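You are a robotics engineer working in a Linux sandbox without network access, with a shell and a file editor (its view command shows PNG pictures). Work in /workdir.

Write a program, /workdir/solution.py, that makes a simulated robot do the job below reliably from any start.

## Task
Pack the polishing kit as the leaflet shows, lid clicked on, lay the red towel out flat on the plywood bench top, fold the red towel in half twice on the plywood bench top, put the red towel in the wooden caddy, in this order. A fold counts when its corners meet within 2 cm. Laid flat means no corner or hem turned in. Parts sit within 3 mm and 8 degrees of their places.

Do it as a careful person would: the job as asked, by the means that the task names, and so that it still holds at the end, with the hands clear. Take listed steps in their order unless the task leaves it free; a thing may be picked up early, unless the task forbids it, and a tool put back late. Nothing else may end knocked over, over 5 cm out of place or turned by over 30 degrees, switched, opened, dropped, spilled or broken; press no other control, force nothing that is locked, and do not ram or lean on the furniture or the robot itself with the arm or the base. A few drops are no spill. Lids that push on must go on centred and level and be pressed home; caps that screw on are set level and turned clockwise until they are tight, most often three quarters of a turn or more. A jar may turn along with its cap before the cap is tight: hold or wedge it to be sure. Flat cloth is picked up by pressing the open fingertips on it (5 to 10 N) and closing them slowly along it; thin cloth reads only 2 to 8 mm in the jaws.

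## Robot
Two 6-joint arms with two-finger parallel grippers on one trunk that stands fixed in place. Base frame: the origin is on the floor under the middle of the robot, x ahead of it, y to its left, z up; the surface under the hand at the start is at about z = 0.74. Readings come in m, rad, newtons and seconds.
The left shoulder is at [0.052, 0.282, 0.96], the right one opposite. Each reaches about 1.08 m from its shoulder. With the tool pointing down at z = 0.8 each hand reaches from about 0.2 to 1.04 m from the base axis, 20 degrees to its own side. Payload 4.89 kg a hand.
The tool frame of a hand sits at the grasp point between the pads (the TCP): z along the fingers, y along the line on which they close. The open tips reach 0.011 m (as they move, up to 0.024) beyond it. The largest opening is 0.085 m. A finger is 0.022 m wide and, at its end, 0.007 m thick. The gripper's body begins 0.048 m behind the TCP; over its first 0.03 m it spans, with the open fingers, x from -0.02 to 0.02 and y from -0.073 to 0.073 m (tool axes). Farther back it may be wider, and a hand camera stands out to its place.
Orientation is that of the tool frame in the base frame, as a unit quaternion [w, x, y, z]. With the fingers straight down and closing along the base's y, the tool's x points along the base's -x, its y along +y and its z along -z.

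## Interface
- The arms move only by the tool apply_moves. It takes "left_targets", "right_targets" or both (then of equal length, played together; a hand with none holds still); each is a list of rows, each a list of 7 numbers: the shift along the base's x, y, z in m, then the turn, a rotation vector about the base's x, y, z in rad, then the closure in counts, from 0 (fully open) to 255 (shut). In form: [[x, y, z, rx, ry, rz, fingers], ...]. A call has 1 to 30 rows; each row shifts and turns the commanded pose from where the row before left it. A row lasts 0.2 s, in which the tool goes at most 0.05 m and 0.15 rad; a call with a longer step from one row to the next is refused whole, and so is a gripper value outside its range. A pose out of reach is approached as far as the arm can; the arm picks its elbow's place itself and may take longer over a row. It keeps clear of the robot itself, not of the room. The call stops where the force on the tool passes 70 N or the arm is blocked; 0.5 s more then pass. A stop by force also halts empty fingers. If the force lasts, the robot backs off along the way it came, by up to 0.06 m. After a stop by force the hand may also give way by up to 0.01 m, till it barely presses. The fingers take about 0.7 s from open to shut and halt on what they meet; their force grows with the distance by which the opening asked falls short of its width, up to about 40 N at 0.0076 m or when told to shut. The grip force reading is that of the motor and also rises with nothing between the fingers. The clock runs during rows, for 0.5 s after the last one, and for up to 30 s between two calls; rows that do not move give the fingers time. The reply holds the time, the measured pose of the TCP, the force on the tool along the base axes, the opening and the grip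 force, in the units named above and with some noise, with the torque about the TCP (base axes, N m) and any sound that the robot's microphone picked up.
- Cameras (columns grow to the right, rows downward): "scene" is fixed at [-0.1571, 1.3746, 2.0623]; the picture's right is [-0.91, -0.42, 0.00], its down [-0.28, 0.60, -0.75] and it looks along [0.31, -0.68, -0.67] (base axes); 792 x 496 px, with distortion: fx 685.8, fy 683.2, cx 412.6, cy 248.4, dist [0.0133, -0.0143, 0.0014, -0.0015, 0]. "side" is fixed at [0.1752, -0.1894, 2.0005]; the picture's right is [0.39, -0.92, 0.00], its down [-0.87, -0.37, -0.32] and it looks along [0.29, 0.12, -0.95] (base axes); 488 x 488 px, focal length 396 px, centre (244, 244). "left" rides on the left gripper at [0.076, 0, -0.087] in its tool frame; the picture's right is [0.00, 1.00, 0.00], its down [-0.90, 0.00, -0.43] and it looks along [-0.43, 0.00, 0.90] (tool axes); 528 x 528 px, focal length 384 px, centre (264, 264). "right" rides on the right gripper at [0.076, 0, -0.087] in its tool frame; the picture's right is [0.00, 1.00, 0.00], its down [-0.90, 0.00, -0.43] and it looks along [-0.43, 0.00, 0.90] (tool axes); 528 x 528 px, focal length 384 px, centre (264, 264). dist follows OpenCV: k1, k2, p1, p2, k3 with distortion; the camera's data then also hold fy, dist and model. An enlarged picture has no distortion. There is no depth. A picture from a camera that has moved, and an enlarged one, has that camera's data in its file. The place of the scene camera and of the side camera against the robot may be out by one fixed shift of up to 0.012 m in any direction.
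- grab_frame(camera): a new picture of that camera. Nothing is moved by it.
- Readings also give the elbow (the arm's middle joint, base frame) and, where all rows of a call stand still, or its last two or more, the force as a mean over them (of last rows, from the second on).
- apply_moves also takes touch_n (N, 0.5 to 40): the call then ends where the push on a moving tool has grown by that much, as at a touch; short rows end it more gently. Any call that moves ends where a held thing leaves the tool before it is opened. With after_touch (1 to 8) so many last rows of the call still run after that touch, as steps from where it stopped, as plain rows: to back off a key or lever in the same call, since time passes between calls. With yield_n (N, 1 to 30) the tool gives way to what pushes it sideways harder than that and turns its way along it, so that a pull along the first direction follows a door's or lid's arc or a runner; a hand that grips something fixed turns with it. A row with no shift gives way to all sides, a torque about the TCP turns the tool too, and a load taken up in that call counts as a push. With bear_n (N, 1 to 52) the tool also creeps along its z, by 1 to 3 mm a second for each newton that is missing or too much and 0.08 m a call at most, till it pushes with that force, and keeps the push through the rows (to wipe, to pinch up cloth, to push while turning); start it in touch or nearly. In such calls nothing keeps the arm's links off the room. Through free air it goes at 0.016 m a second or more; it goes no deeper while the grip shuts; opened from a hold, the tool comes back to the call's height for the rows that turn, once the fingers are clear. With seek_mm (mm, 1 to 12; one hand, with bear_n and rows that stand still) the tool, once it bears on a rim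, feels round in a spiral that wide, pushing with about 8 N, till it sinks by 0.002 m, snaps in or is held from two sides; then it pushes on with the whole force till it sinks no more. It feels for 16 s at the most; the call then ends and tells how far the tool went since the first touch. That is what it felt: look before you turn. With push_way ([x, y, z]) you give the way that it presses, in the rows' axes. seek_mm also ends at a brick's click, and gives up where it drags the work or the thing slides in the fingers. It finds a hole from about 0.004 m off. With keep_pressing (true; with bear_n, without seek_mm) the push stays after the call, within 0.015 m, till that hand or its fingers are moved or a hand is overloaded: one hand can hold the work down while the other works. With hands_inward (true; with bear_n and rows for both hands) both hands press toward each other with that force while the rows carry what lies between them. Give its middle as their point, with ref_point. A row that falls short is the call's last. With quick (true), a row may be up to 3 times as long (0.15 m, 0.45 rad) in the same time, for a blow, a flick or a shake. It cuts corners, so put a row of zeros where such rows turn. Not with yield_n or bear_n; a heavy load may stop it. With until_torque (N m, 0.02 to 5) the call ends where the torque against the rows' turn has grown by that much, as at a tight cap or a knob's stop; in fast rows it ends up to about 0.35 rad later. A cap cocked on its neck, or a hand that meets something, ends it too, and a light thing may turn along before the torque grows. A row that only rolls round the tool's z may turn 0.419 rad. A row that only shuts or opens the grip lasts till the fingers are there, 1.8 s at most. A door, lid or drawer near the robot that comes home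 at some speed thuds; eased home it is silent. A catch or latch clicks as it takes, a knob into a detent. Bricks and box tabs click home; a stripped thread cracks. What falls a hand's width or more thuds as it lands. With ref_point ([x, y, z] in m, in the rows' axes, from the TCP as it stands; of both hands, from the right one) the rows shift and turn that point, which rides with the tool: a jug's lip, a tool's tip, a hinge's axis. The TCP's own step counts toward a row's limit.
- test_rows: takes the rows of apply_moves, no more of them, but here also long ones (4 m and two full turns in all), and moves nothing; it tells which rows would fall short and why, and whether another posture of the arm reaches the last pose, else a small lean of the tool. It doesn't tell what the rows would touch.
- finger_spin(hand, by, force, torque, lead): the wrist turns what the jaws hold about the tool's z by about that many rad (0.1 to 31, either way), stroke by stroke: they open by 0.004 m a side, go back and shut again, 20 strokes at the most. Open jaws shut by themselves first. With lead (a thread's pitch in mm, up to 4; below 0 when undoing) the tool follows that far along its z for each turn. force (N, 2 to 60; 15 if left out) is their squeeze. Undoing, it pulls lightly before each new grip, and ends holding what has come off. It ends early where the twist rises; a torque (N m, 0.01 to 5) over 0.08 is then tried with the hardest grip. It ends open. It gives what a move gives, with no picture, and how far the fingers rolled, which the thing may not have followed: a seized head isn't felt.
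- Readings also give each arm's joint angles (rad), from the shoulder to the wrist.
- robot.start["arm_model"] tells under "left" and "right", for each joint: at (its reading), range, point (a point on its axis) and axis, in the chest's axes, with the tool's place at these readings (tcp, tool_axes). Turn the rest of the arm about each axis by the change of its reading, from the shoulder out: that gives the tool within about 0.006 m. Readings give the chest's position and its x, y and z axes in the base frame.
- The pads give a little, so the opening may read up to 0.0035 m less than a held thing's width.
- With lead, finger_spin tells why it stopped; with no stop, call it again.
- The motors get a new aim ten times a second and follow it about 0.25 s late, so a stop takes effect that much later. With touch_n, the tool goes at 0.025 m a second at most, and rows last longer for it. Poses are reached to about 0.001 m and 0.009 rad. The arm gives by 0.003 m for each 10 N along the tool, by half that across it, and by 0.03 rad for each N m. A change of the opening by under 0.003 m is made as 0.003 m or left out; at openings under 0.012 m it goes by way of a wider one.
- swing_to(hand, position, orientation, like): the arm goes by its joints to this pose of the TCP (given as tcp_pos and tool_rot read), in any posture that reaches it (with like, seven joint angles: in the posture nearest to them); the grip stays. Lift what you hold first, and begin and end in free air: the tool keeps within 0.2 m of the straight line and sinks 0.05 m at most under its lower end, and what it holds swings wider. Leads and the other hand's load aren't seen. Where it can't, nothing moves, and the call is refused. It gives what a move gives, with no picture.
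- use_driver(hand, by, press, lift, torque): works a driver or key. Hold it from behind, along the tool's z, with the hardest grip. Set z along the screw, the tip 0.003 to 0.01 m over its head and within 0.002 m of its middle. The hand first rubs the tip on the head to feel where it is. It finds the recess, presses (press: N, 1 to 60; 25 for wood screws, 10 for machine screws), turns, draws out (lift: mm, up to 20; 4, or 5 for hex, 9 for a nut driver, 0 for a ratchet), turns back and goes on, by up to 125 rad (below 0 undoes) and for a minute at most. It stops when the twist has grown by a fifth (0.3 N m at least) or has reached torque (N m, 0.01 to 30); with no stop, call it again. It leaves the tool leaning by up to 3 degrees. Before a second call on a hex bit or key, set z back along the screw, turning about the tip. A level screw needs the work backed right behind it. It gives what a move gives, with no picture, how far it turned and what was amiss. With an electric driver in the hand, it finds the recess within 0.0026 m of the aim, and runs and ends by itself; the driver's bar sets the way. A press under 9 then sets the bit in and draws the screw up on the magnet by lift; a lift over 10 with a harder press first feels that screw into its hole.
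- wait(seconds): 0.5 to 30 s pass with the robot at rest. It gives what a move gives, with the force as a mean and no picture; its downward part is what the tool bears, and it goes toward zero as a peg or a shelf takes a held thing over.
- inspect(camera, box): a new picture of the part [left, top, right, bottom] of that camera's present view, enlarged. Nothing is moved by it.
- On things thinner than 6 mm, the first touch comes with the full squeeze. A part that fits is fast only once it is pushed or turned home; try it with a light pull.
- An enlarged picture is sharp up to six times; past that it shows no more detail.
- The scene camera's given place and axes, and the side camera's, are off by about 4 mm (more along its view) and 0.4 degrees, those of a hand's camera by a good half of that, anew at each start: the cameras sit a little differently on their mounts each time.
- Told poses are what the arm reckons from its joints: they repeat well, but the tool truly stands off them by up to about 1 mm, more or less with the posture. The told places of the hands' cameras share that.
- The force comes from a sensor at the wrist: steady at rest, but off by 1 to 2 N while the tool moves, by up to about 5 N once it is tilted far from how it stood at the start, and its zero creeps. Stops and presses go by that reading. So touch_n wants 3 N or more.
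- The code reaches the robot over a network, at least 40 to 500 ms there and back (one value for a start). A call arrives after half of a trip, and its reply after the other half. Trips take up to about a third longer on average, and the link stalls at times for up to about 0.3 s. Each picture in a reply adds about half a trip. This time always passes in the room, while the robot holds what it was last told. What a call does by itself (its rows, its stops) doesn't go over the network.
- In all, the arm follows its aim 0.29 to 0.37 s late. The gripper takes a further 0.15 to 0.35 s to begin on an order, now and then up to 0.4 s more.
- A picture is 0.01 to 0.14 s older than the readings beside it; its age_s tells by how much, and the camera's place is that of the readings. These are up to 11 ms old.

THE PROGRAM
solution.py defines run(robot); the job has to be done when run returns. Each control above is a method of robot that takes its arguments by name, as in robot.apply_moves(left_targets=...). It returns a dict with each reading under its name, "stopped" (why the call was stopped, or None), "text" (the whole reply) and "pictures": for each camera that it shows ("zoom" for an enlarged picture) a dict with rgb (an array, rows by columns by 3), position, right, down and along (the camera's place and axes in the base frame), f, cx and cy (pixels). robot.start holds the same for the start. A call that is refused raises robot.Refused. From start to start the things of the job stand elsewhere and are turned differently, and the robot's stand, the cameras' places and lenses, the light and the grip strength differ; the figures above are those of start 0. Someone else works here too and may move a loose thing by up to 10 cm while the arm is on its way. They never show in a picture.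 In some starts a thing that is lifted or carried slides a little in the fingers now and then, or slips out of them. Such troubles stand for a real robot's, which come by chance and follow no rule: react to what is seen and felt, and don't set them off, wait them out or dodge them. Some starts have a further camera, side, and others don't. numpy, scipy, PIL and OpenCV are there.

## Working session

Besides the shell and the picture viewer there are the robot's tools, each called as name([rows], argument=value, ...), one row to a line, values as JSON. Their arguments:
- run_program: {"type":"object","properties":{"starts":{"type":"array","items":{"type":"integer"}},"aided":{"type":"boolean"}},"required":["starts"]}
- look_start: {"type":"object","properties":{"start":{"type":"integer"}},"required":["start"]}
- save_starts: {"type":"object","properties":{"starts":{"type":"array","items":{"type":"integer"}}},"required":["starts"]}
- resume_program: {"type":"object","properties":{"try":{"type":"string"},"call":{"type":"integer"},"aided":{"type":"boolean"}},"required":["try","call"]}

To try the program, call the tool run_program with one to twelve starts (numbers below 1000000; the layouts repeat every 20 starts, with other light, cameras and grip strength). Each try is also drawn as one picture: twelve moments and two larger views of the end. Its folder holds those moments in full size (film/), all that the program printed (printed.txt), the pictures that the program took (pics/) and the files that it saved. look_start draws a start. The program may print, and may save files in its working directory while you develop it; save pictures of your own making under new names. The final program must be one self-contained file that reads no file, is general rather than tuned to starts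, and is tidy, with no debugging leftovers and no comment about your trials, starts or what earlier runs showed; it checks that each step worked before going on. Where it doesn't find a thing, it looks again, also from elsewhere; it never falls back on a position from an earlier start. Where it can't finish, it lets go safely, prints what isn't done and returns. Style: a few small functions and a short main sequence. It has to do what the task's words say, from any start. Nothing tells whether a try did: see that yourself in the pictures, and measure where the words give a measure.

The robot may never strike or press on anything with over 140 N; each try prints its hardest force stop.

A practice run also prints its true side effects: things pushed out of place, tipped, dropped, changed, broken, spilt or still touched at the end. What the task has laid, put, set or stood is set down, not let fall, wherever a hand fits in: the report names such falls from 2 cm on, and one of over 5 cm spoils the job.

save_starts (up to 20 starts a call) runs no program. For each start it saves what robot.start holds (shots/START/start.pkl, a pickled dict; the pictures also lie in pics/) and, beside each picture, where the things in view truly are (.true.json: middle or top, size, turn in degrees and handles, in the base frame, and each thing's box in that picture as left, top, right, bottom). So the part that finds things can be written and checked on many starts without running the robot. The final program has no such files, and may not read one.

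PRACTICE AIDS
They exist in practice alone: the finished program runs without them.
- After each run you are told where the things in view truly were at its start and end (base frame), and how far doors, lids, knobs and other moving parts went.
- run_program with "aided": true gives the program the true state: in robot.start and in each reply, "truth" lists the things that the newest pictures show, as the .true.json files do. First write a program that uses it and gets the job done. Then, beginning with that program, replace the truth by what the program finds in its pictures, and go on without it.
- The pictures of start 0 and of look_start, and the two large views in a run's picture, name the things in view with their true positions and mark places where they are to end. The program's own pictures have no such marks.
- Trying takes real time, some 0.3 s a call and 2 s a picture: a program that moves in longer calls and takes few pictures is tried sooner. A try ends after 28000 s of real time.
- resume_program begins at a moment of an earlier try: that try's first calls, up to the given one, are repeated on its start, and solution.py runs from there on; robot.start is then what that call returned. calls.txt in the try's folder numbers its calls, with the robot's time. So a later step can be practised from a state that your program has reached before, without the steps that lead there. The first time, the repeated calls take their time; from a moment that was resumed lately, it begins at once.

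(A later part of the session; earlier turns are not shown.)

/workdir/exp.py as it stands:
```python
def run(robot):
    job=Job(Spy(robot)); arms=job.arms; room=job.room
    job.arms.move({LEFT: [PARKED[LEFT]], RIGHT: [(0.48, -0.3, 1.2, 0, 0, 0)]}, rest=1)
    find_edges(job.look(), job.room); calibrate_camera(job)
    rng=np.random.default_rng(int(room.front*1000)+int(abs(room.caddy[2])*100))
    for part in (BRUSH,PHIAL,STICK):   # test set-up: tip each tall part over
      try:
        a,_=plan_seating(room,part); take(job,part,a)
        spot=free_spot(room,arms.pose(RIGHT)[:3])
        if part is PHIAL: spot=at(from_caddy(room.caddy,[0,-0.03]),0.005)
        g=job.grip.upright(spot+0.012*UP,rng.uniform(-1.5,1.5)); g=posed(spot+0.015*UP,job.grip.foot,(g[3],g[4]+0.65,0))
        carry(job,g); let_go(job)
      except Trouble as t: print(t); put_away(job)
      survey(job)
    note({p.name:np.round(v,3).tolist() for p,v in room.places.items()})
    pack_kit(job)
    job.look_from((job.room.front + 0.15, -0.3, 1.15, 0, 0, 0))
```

```bash
cd /workdir && ls && wc -l src/*.py devlib.py exp.py && cat dev.sh py
```

```text
dev.sh
devlib.py
exp.py
lib0.py
pics
py
runs
sh_log.py
sheet.py
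sheets.py
shots
solution.py
src
start0
tmp
tools.py
vis.py
  240 src/a_motion.py
  236 src/b_vision.py
  356 src/c_kit.py
   27 devlib.py
   17 exp.py
  876 total
#!/bin/bash
cd /workdir; cat src/[a-y]_*.py devlib.py ${1:-exp.py} > solution.py; python -m pyflakes solution.py 2>/dev/null; python -c "import ast;ast.parse(open('solution.py').read())"
#!/bin/bash
cd /workdir; PYTHONPATH=/workdir:$PYTHONPATH python "$@"
```

```bash
cd /workdir && cat src/a_motion.py
```

```text
"""Pack the polishing kit, spread the red towel, fold it twice and lay it in the caddy.

A pose is [x, y, z, yaw, pitch, roll] of a TCP in the base frame; at zero angles the fingers point
down and close along y. Lengths are in metres, angles in radians.
"""
from dataclasses import dataclass, field
from itertools import product

import cv2
import numpy as np
from scipy import ndimage
from scipy.optimize import least_squares
from scipy.spatial.transform import Rotation

LEFT, RIGHT = HANDS = ("left", "right")
SIDE = {LEFT: 1, RIGHT: -1}
DOWN = Rotation.from_quat([0, 1, 0, 0])
UP = np.array([0.0, 0.0, 1.0])
BENCH = 0.74
OPEN = 0.085
LENS = np.array([0.076, 0.0, -0.087])       # hand camera, in the tool frame
PARKED = {LEFT: (0.36, 0.46, 1.05, 0, 0, 0), RIGHT: (0.40, -0.30, 1.05, 0, 0, 0)}


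class Trouble(Exception):
    """A step did not work."""


# ---------------------------------------------------------------- geometry

def unit(v):
    return np.asarray(v, float) / np.linalg.norm(v)


def across(v):
    """The level vector a quarter turn to the left of v."""
    return np.array([-v[1], v[0]])


def heading(angle):
    return np.array([np.cos(angle), np.sin(angle)])


def bearing(v):
    return np.arctan2(v[1], v[0])


def at(xy, height=0.0):
    """The point at this height over the bench."""
    return np.array([xy[0], xy[1], BENCH + height])


def attitude(angles):
    return Rotation.from_euler("ZYX", angles) * DOWN


def posed(point, offset, angles):
    """The pose that brings a point of the tool frame (offset) to a point of the base frame."""
    return np.r_[point - attitude(angles).apply(np.array(offset, float)), angles]


def shifted(pose, shift):
    return np.r_[pose[:3] + shift, pose[3:]]


def tip_reach(width):
    """How far the fingertips stand beyond the TCP at this opening."""
    return np.sqrt(0.0575 ** 2 - (width / 2 - 0.0055) ** 2) - 0.033


def wrist_of(hand, pose):
    """Spare reach of the arm at this pose, and the centres of its wrist housings."""
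    along = attitude(pose[3:]).apply(UP)
    shoulder = np.array([0.06, 0.42 * SIDE[hand], 0.96])
    third = pose[:3] - 0.242 * along
    span = third - shoulder
    swing = bearing(span) + SIDE[hand] * np.arcsin(min(1, 0.134 / np.hypot(*span[:2])))
    normal = np.r_[across(heading(swing)), 0]
    back = -unit(np.cross(along, normal))
    second = third + 0.1 * back
    first = second + 0.134 * SIDE[hand] * normal
    housings = [third, second + 0.02 * back, first + 0.015 * SIDE[hand] * normal]
    return 0.817 - np.linalg.norm(first - shoulder), np.array(housings)


# ---------------------------------------------------------------- motion

class Arms:
    """Moves the hands along waypoints, always starting from where they are measured to be."""

    def __init__(self, robot):
        self.robot = robot
        self.now = robot.start
        self.clicked = False
        self.asked = {hand: OPEN if self.width(hand) > 0.08 else 0.0 for hand in HANDS}

    def pose(self, hand):
        turn = Rotation.from_quat(np.roll(self.now[hand + "_tool_rot"], -1))
        return np.r_[self.now[hand + "_tcp_pos"], (turn * DOWN.inv()).as_euler("ZYX")]

    def width(self, hand):
        return self.now[hand + "_grip_width"]

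    def force(self, hand):
        return np.array(self.now[hand + "_force"])

    def send(self, steps, widths, **options):
        """Play steps and openings for each hand; tell whether all of them ran."""
        rows = {hand + "_targets": np.c_[steps[hand], 255 * (1 - np.array(widths[hand]) / OPEN)].tolist()
                for hand in steps}
        for first in range(0, len(next(iter(rows.values()))), 30):
            chunk = {name: part[first:first + 30] for name, part in rows.items()}
            self.now = self.robot.apply_moves(**chunk, **options)
            self.clicked |= any(line.startswith("heard") and ("snap" in line or "click" in line)
                                for line in self.now["text"].splitlines())
            if self.now["stopped"]:
                return False
        return True

    def move(self, paths, step=0.04, width=None, rest=0, **options):
        """Lead the hands together through their waypoints, at most `step` a row."""
        tracks = {hand: [self.pose(hand)] for hand in paths}
        for goals in zip(*paths.values()):
            legs = [np.array(goal, float) - tracks[hand][-1] for hand, goal in zip(paths, goals)]
            count = 1 + int(max(max(np.linalg.norm(leg[:3]) / step,
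                                    np.abs(leg[3:]).sum() / min(0.14, 6 * step + 0.02)) for leg in legs))
            for hand, leg in zip(paths, legs):
                tracks[hand] += list(tracks[hand][-1] + np.outer(np.arange(1, count + 1) / count, leg))
        steps, widths = {}, {}
        for hand, track in tracks.items():
            track = np.array(track + track[-1:] * rest)
            turns = attitude(track[:, 3:])
            steps[hand] = np.c_[np.diff(track[:, :3], axis=0), (turns[1:] * turns[:-1].inv()).as_rotvec()]
            if width is not None:
                self.asked[hand] = width
            widths[hand] = [self.asked[hand]] * len(steps[hand])
        return self.send(steps, widths, **options)

    def go(self, hand, *waypoints, **options):
        return self.move({hand: waypoints}, **options)

    def settle(self, hand, pose):
        """Correct the last fraction of a millimetre; tell whether the pose is reached."""
        for _ in range(3):
            if np.linalg.norm(self.pose(hand)[:2] - pose[:2]) < 0.0004:
                break
            self.go(hand, pose, step=0.01, rest=1)
        return np.linalg.norm(self.pose(hand)[:3] - pose[:3]) < 0.003

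    def jaws(self, hands, width, rows=1, **options):
        """Change the opening evenly over some rows while the hands stand still."""
        widths = {hand: np.linspace(self.asked[hand], width, rows + 1)[1:] for hand in hands}
        self.asked.update(dict.fromkeys(hands, width))
        return self.send({hand: np.zeros((rows, 6)) for hand in hands}, widths, **options)

    def raise_by(self, hands, height, **options):
        return self.move({hand: [shifted(self.pose(hand), height * UP)] for hand in hands}, **options)

    def travel(self, goals, over=0.12, **options):
        """Rise until the TCPs are `over` the bench, cross, and come down to the goals."""
        paths = {}
        for hand, goal in goals.items():
            ends = [self.pose(hand), np.array(goal, float)]
            paths[hand] = [shifted(end, max(0, BENCH + over - end[2]) * UP) for end in ends] + ends[1:]
        return self.move(paths, **options)


# ---------------------------------------------------------------- keeping clear

CADDY_HALF = np.array([0.118, 0.155])
CADDY_TOP, BLOCK_TOP, SOCKET_FLOOR, TRAY_FLOOR = 0.030, 0.027, 0.012, 0.005
BLOCK_EDGE, SOCKET_ROW = 0.075, 0.112       # across the caddy, from its middle


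def to_caddy(caddy, xy):
    along = heading(caddy[2])
    return (xy - caddy[:2]) @ np.c_[along, across(along)]


def from_caddy(caddy, xy):
    along = heading(caddy[2])
    return caddy[:2] + np.asarray(xy) @ np.array([along, across(along)])


def hand_balls(pose, width):
    """Balls (x, y, z, radius) that cover fingers, gripper and camera; the fingertips come first."""
    half, tip = width / 2, tip_reach(width)
    balls = [(x, side * y, z, radius) for x, y, z, radius in [
        (-0.008, half + 0.004, tip - 0.004, 0.004), (0.008, half + 0.004, tip - 0.004, 0.004),
        (0, half + 0.004, tip - 0.022, 0.011), (0, half + 0.012, tip - 0.045, 0.016),
        (0, 0.05, -0.065, 0.024)] for side in (-1, 1)]
    balls = np.array(balls + [(0, 0, -0.07, 0.025), (0, 0, -0.12, 0.045), (0.085, 0, -0.1, 0.03)])
    return np.c_[pose[:3] + attitude(pose[3:]).apply(balls[:, :3]), balls[:, 3]]


@dataclass
class Room:
    """What has been seen of the surroundings."""
    front: float = 0.3                      # x of the bench's near edge
    wall: float = -0.58                     # y of the bench's right edge, where the wall begins
    leaflet: float = 0.8                    # x of the leaflet's foot
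    caddy: np.ndarray = None                # x, y, yaw
    places: dict = field(default_factory=dict)      # for each part, its foot and its axis
    towel: list = field(default_factory=list)       # points that the towel covers

    def level(self, xy):
        """The height of what a thing at this place rests on."""
        if self.caddy is None or (np.abs(local := to_caddy(self.caddy, xy[:2])) > CADDY_HALF).any():
            return 0.0
        return BLOCK_TOP if local[1] > BLOCK_EDGE else TRAY_FLOOR

    def obstacles(self, points, ignore=()):
        """For each low obstacle, the points' level distance from it and their height over it."""
        local = to_caddy(self.caddy, points[:, :2])
        outside = (np.abs(local) - CADDY_HALF).max(axis=1)
        inside = np.minimum(-outside - 0.008, BLOCK_EDGE - local[:, 1])
        found = [] if "caddy" in ignore else [(np.maximum(outside, inside), points[:, 2] - BENCH - CADDY_TOP)]
        for part, (foot, axis) in self.places.items():
            if part not in ignore:
                along = np.clip((points[:, :2] - foot[:2]) @ axis[:2], 0, part.height)
                aside = np.linalg.norm(points[:, :2] - foot[:2] - np.outer(along, axis[:2]), axis=1)
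                top = foot[2] + (part.height if axis[2] > 0.5 else part.radius)
                found.append((aside - part.radius, points[:, 2] - top))
        return found

    def clearance(self, hand, pose, width, ignore=()):
        """The least room left to hand and wrist at this pose; spare reach counts as room too."""
        spare, housings = wrist_of(hand, pose)
        balls = np.r_[hand_balls(pose, width), np.c_[housings, [0.06] * 3]]
        x, y, z, radius = balls.T
        gaps = [y - self.wall, 0.8 * (self.leaflet - x) + 0.58 * (z - BENCH), np.where(radius > 0.02, z - BENCH, 1)]
        gaps += [np.maximum(aside, above) for aside, above in self.obstacles(balls, ignore)]
        return min(spare - 0.005, (np.array(gaps) - radius).min())

    def best_pose(self, hand, options, width, ignore=(), enough=0.02):
        """Of (pose, cost) options, the cheapest one that leaves room; and its worth."""
        worths = [min(self.clearance(hand, pose, width, ignore), enough) - cost for pose, cost in options]
        return options[int(np.argmax(worths))][0], max(worths)
```

```bash
cd /workdir && cat src/b_vision.py
```

```text
# ---------------------------------------------------------------- seeing

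# log(red/green), log(green/blue) and log(green), each less that of the bench top: middle, spread
COLOURS = {
    "wood": ((0.01, 0.0, -0.15), (0.04, 0.07, 0.40)),
    "pale": ((-0.06, -0.09, 0.10), (0.03, 0.05, 0.25)),
    "tray": ((0.21, 0.0, -0.40), (0.06, 0.09, 0.30)),
    "towel": ((0.60, -0.27, -0.65), (0.20, 0.07, 0.45)),
    "yellow": ((0.04, 0.55, 0.0), (0.08, 0.16, 0.30)),
    "grey": ((-0.15, -0.28, 0.15), (0.05, 0.07, 0.35)),
    "black": ((-0.13, -0.28, -1.15), (0.09, 0.12, 0.45)),
    "red": ((0.52, 0.13, -1.00), (0.12, 0.12, 0.30)),
    "brown": ((0.27, 0.16, -1.10), (0.08, 0.12, 0.25)),
    "green": ((-0.33, 0.04, -0.90), (0.14, 0.09, 0.30)),
}


class View:
    """A picture of a hand camera; `mount` is the camera's shift and turn from its told place."""

    def __init__(self, picture, mount=np.zeros(6)):
        self.picture = picture
        self.remount(mount)
        light = np.log(cv2.GaussianBlur(picture["rgb"].astype(np.float32), (0, 0), 0.7) + 4)
        tint = np.dstack([light[..., 0] - light[..., 1], light[..., 1] - light[..., 2], light[..., 1]])
        wood = (abs(tint[..., 0] - 0.13) < 0.13) & (abs(tint[..., 1] - 0.32) < 0.12) & (tint[..., 2] > 3.9)
        self.tint = tint - (np.median(tint[wood], axis=0) if wood.any() else np.float32([0.13, 0.31, 5.0]))
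        odds = {name: (1 + (((self.tint - middle) / spread) ** 2).sum(axis=2) / 8) ** -6
                for name, (middle, spread) in COLOURS.items()}
        total = sum(odds.values())
        self.shares = {name: (odd / total).astype(np.float32) for name, odd in odds.items()}
        lacquer = cv2.GaussianBlur(self.shares["red"], (0, 0), 8) > 0.15    # its gloss and its shade count too
        self.shares["red"] += lacquer * (self.shares["towel"] + self.shares["brown"])

    def remount(self, mount):
        axes = np.array([self.picture[name] for name in ("right", "down", "along")])
        self.place = self.picture["position"] + mount[:3] @ axes
        self.axes = Rotation.from_rotvec(mount[3:]).as_matrix() @ axes
        self.centre = np.array([self.picture["cx"], self.picture["cy"]]) - 0.5

    def pixel(self, points):
        seen = (points - self.place) @ self.axes.T
        return self.centre + self.picture["f"] * seen[..., :2] / np.maximum(seen[..., 2:], 0.01)

    def point(self, pixel, z):
        """Where the ray of a pixel meets the level z."""
        ray = np.r_[(pixel - self.centre) / self.picture["f"], 1] @ self.axes
        return self.place + ray * (z - self.place[2]) / ray[2]

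    def sample(self, image, points):
        where = self.pixel(points).astype(np.float32)
        return cv2.remap(image, where[..., 0], where[..., 1], cv2.INTER_LINEAR)

    def chart(self, image, corner, size, cell, height=0.0):
        """The image laid out on a level grid, rows along x and columns along y."""
        grid = np.moveaxis(np.indices(size), 0, -1) * cell + corner
        return self.sample(image, np.dstack([grid, np.full(size, BENCH + height)]))


def peak(scores, blur=1.0):
    """The highest score and its (row, column), to a fraction of a cell."""
    scores = np.pad(cv2.GaussianBlur(scores, (0, 0), blur), 1, mode="edge")
    row, column = np.array(np.unravel_index(scores[1:-1, 1:-1].argmax(), np.subtract(scores.shape, 2))) + 1
    lines = scores[row - 1:row + 2, column], scores[row, column - 1:column + 2]
    fine = [(c - a) / (2 * (2 * b - a - c) + 1e-9) for a, b, c in lines]
    return scores[row, column], np.array([row, column]) - 1 + fine


# ---------------------------------------------------------------- the kit

@dataclass(eq=False)
class Part:
    name: str
    profile: list           # (height, radius, colour of the band below), from the foot up
    key: str                # the colour that gives it away
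    sure: float             # the match from which on it counts as found
    grip: float             # height of the fingertips over its foot when it is held
    socket: float           # its socket's place along the caddy

    def __post_init__(self):
        self.radius, self.height = self.profile[0][1], self.profile[-1][0]


TIN = Part("wax tin", [(0, .026, None), (.02, .026, "green"), (.03, .026, None), (.03, .0245, None),
                       (.03, 0, "yellow")], "yellow", 0.55, 0.020, -0.0765)
LID = Part("tin lid", [(0, .028, None), (.01, .028, None), (.01, .0275, None), (.01, 0, "grey")],
           "grey", 0.55, 0.002, -0.0765)
BRUSH = Part("brush", [(0, .017, None), (.002, .016, None), (.017, .016, "red"), (.031, .0135, "red"),
                       (.042, .0155, "red"), (.066, .018, None), (.072, .016, "pale")], "red", 0.35, 0.026, -0.0135)
PHIAL = Part("phial", [(0, .014, None), (.0175, .014, "brown"), (.044, .014, None), (.0495, .014, "brown"),
                       (.058, .0095, "brown"), (.072, .0095, "black")], "black", 0.3, 0.026, 0.0415)
STICK = Part("wax stick", [(0, .011, None), (.05, .011, "yellow")], "yellow", 0.55, 0.026, 0.0895)
KIT = [TIN, LID, BRUSH, PHIAL, STICK]
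CHAMFER = 0.00125


def stencils(view, part, foot, axis, sunk):
    """For each colour of the part, weights that favour it where it would show and not round about."""
    side = unit(np.cross(axis, [0.3, 0.5, 0.01]))
    turns = np.linspace(0, 2 * np.pi, 32)
    circle = np.outer(np.cos(turns), side) + np.outer(np.sin(turns), np.cross(axis, side))
    rings = np.array([view.pixel(foot + max(height, sunk) * axis + radius * circle)
                      for height, radius, _ in part.profile])
    rim = int(np.clip(0.25 * np.ptp(rings[0], axis=0).max(), 2, 12))
    corner = np.floor(rings.min(axis=(0, 1))) - rim
    size = np.minimum(rings.max(axis=(0, 1)) - corner + rim + 1, 600).astype(int)
    drawing = np.zeros(size[::-1], np.uint8)
    colours = [colour or (None if axis[2] > 0.5 else "pale") for _, _, colour in part.profile]
    for band in range(1, len(rings))[::1 if (view.place - foot) @ axis > 0 else -1]:
        hull = cv2.convexHull(np.int32(16 * (rings[band - 1:band + 1] - corner).reshape(-1, 2)))
        cv2.fillConvexPoly(drawing, hull, 1 + colours.index(colours[band]), shift=4)
    shown = {colour: drawing == 1 + colours.index(colour) for colour in colours[1:] if colour}
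    area = max(np.sum(list(shown.values())), 0.4 * np.count_nonzero(drawing), 1)
    return corner, size, {colour: np.float32((2 * mask - (ndimage.distance_transform_edt(~mask) <= rim)) / area)
                          for colour, mask in shown.items()}


def fit_part(view, part, foot, axis=UP, reach=12, rounds=3, sunk=0.0):
    """Shift the part on its level until it matches the picture best: (score up to 1, foot)."""
    for _ in range(rounds):
        corner, size, weights = stencils(view, part, foot, axis, sunk)
        crop = np.c_[np.eye(2), reach - corner]
        score, shift = peak(sum(
            cv2.matchTemplate(cv2.warpAffine(view.shares[colour], crop, tuple(size + 2 * reach)), weight, cv2.TM_CCORR)
            for colour, weight in weights.items()))
        middle = foot + axis * part.height / 2
        foot = foot + view.point(view.pixel(middle) + shift[::-1] - reach, middle[2]) - middle
    return score, foot


def fit_lying(view, part, middle):
    """The best match of the part on its side about this point of its support: (score, foot, axis)."""
    def lying(angle, middle, reach):
        axis = np.r_[heading(angle), 0]
        score, foot = fit_part(view, part, middle - axis * part.height / 2, axis, reach, rounds=1)
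        return score, angle, foot + axis * part.height / 2

    reach = int(0.025 * view.picture["f"] / np.linalg.norm(middle - view.place))
    score, angle, middle = max(lying(angle, middle + part.radius * UP, reach) for angle in np.arange(0, 6.2, 0.39))
    for step in (0.13, 0.04):
        score, angle, middle = max(lying(angle + turn * step, middle, 8) for turn in range(-2, 3))
    axis = np.r_[heading(angle), 0]
    return score, middle - axis * part.height / 2, axis


def spots(view, colour, height):
    """The middles of the patches of a colour, taken to lie at this height."""
    _, _, stats, middles = cv2.connectedComponentsWithStats(np.uint8(view.shares[colour] > 0.5))
    return [view.point(middle, BENCH + height) for middle, stat in zip(middles[1:], stats[1:])
            if 25 < stat[4] < 30000]


def find_caddy(view):
    """The caddy by its brown tray and walls and its dark sockets: (score, [x, y, yaw])."""
    cell, corner = 0.003, np.array([0.2, -0.9])
    brown = view.chart(view.shares["tray"], corner, (320, 380), cell, BLOCK_TOP)
    dark = view.chart(np.clip(-view.tint[..., 2], 0, 0.8), corner, (320, 380), cell, BLOCK_TOP)
    grid = (np.moveaxis(np.indices((141, 141)), 0, -1) - 70) * cell

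    def contrast(chart, inside, outside):
        return cv2.matchTemplate(chart, np.float32(inside / inside.sum() - outside / outside.sum()), cv2.TM_CCORR)

    def match(yaw):
        local = to_caddy(np.array([0, 0, yaw]), grid)
        beyond = (np.abs(local) - CADDY_HALF).max(axis=2)
        block = (local[..., 1] > BLOCK_EDGE) & (beyond < -0.008)
        rims = np.min([np.linalg.norm(local - [part.socket, SOCKET_ROW], axis=2) - part.radius - CHAMFER
                       for part in KIT], axis=0)
        score, where = peak(contrast(brown, (beyond < 0) & ~block, block | (abs(beyond - 0.014) < 0.008))
                            + contrast(dark, abs(rims + 0.004) < 0.004, abs(rims - 0.004) < 0.004))
        return score, (*(corner + (where + 70) * cell), yaw)

    yaw = max(map(match, np.arange(-np.pi, np.pi, 0.08)))[1][2]
    score, caddy = max(map(match, yaw + np.arange(-0.06, 0.061, 0.01)))
    return score, np.array(caddy)


def caddy_stays(view, caddy):
    """Whether the socket block still shows where it was, with brown wood on both sides."""
    along = np.linspace(-0.105, 0.105, 60)
    agreement = []
    for row, height, brown in [(0.06, TRAY_FLOOR, 1), (0.081, BLOCK_TOP, 0), (0.143, BLOCK_TOP, 0),
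                               (0.151, CADDY_TOP, 1)]:
        points = np.c_[from_caddy(caddy, np.c_[along, [row] * 60]), [BENCH + height] * 60]
        shown = (np.abs(view.pixel(points) - [264, 130]) < [255, 125]).all(axis=1)
        share = view.sample(view.shares["tray"] + view.shares["brown"], points[None])[0]
        agreement += list(np.abs(share - brown)[shown] < 0.5)
    return len(agreement) < 20 or np.mean(agreement) > 0.65


def fit_socket(view, part, guess, reach=0.012):
    """The rim of a part's socket near the guess: (share of the rim that shows, middle)."""
    cell, radius = 0.0002, part.radius + CHAMFER
    half, free = int(radius / cell) + 6, int(reach / cell)
    corner = guess - (half + free) * cell
    chart = view.chart(view.tint[..., 2].copy(), corner, (2 * (half + free) + 1,) * 2, cell, BLOCK_TOP)
    slope = np.dstack(np.gradient(cv2.GaussianBlur(chart, (0, 0), 1.2)))
    slope /= np.linalg.norm(slope, axis=2, keepdims=True) + 0.004
    grid = (np.moveaxis(np.indices((2 * half + 1,) * 2), 0, -1) - half) * cell
    span = np.linalg.norm(grid, axis=2, keepdims=True) + 1e-9
    ring = np.exp(-0.5 * ((span - radius) / 0.0003) ** 2)
    score, where = peak(cv2.matchTemplate(slope, np.float32(ring * grid / span / ring.sum()), cv2.TM_CCORR))
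    return score, corner + (where + half) * cell


def find_edges(view, room):
    """Note the bench's near and right edges and the leaflet's foot, as far as they show."""
    cell, corner, size = 0.004, np.array([0.2, -0.9]), (240, 280)
    seen = view.chart(np.ones(view.tint.shape[:2], np.float32), corner, size, cell) > 0.99
    grey = view.chart(view.shares["grey"] + view.shares["black"], corner, size, cell) > 0.5
    top = ndimage.binary_opening(seen & ~grey, iterations=3)
    pieces, _ = ndimage.label(top)
    top = ndimage.binary_fill_holes(pieces == np.bincount(pieces[top]).argmax())
    near, right = top.argmax(axis=0), top.argmax(axis=1)
    room.front = corner[0] + cell * (2 + np.percentile(near[top.any(axis=0)], 40))
    first = int((room.front - corner[0]) / cell)
    room.wall = corner[1] + cell * (2 + np.percentile(right[first + 5:first + 50], 60))
    paper = view.chart(view.shares["grey"], corner, size, cell)[first + 80:first + 135, 100:200] > 0.5
    rows = np.flatnonzero(paper.mean(axis=1) > 0.25)
    room.leaflet = corner[0] + cell * (first + 80 + (rows[0] if len(rows) else 35))


def calibrate(sightings):
    """The camera mounting that brings together the sightings (view, pixel, z) of one point."""
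    def errors(guess):
        misses = [guess[:6] / [0.0025, 0.0025, 0.003, 0.004, 0.004, 0.004]]
        for view, pixel, z in sightings:
            view.remount(guess[:6])
            point = view.point(pixel, z)
            misses.append((point[:2] - guess[6:]) / (0.003 * np.linalg.norm(point - view.place)))
        return np.concatenate(misses)

    view, pixel, z = sightings[-1]
    return least_squares(errors, np.r_[np.zeros(6), view.point(pixel, z)[:2]], x_scale=0.001).x[:6]
```

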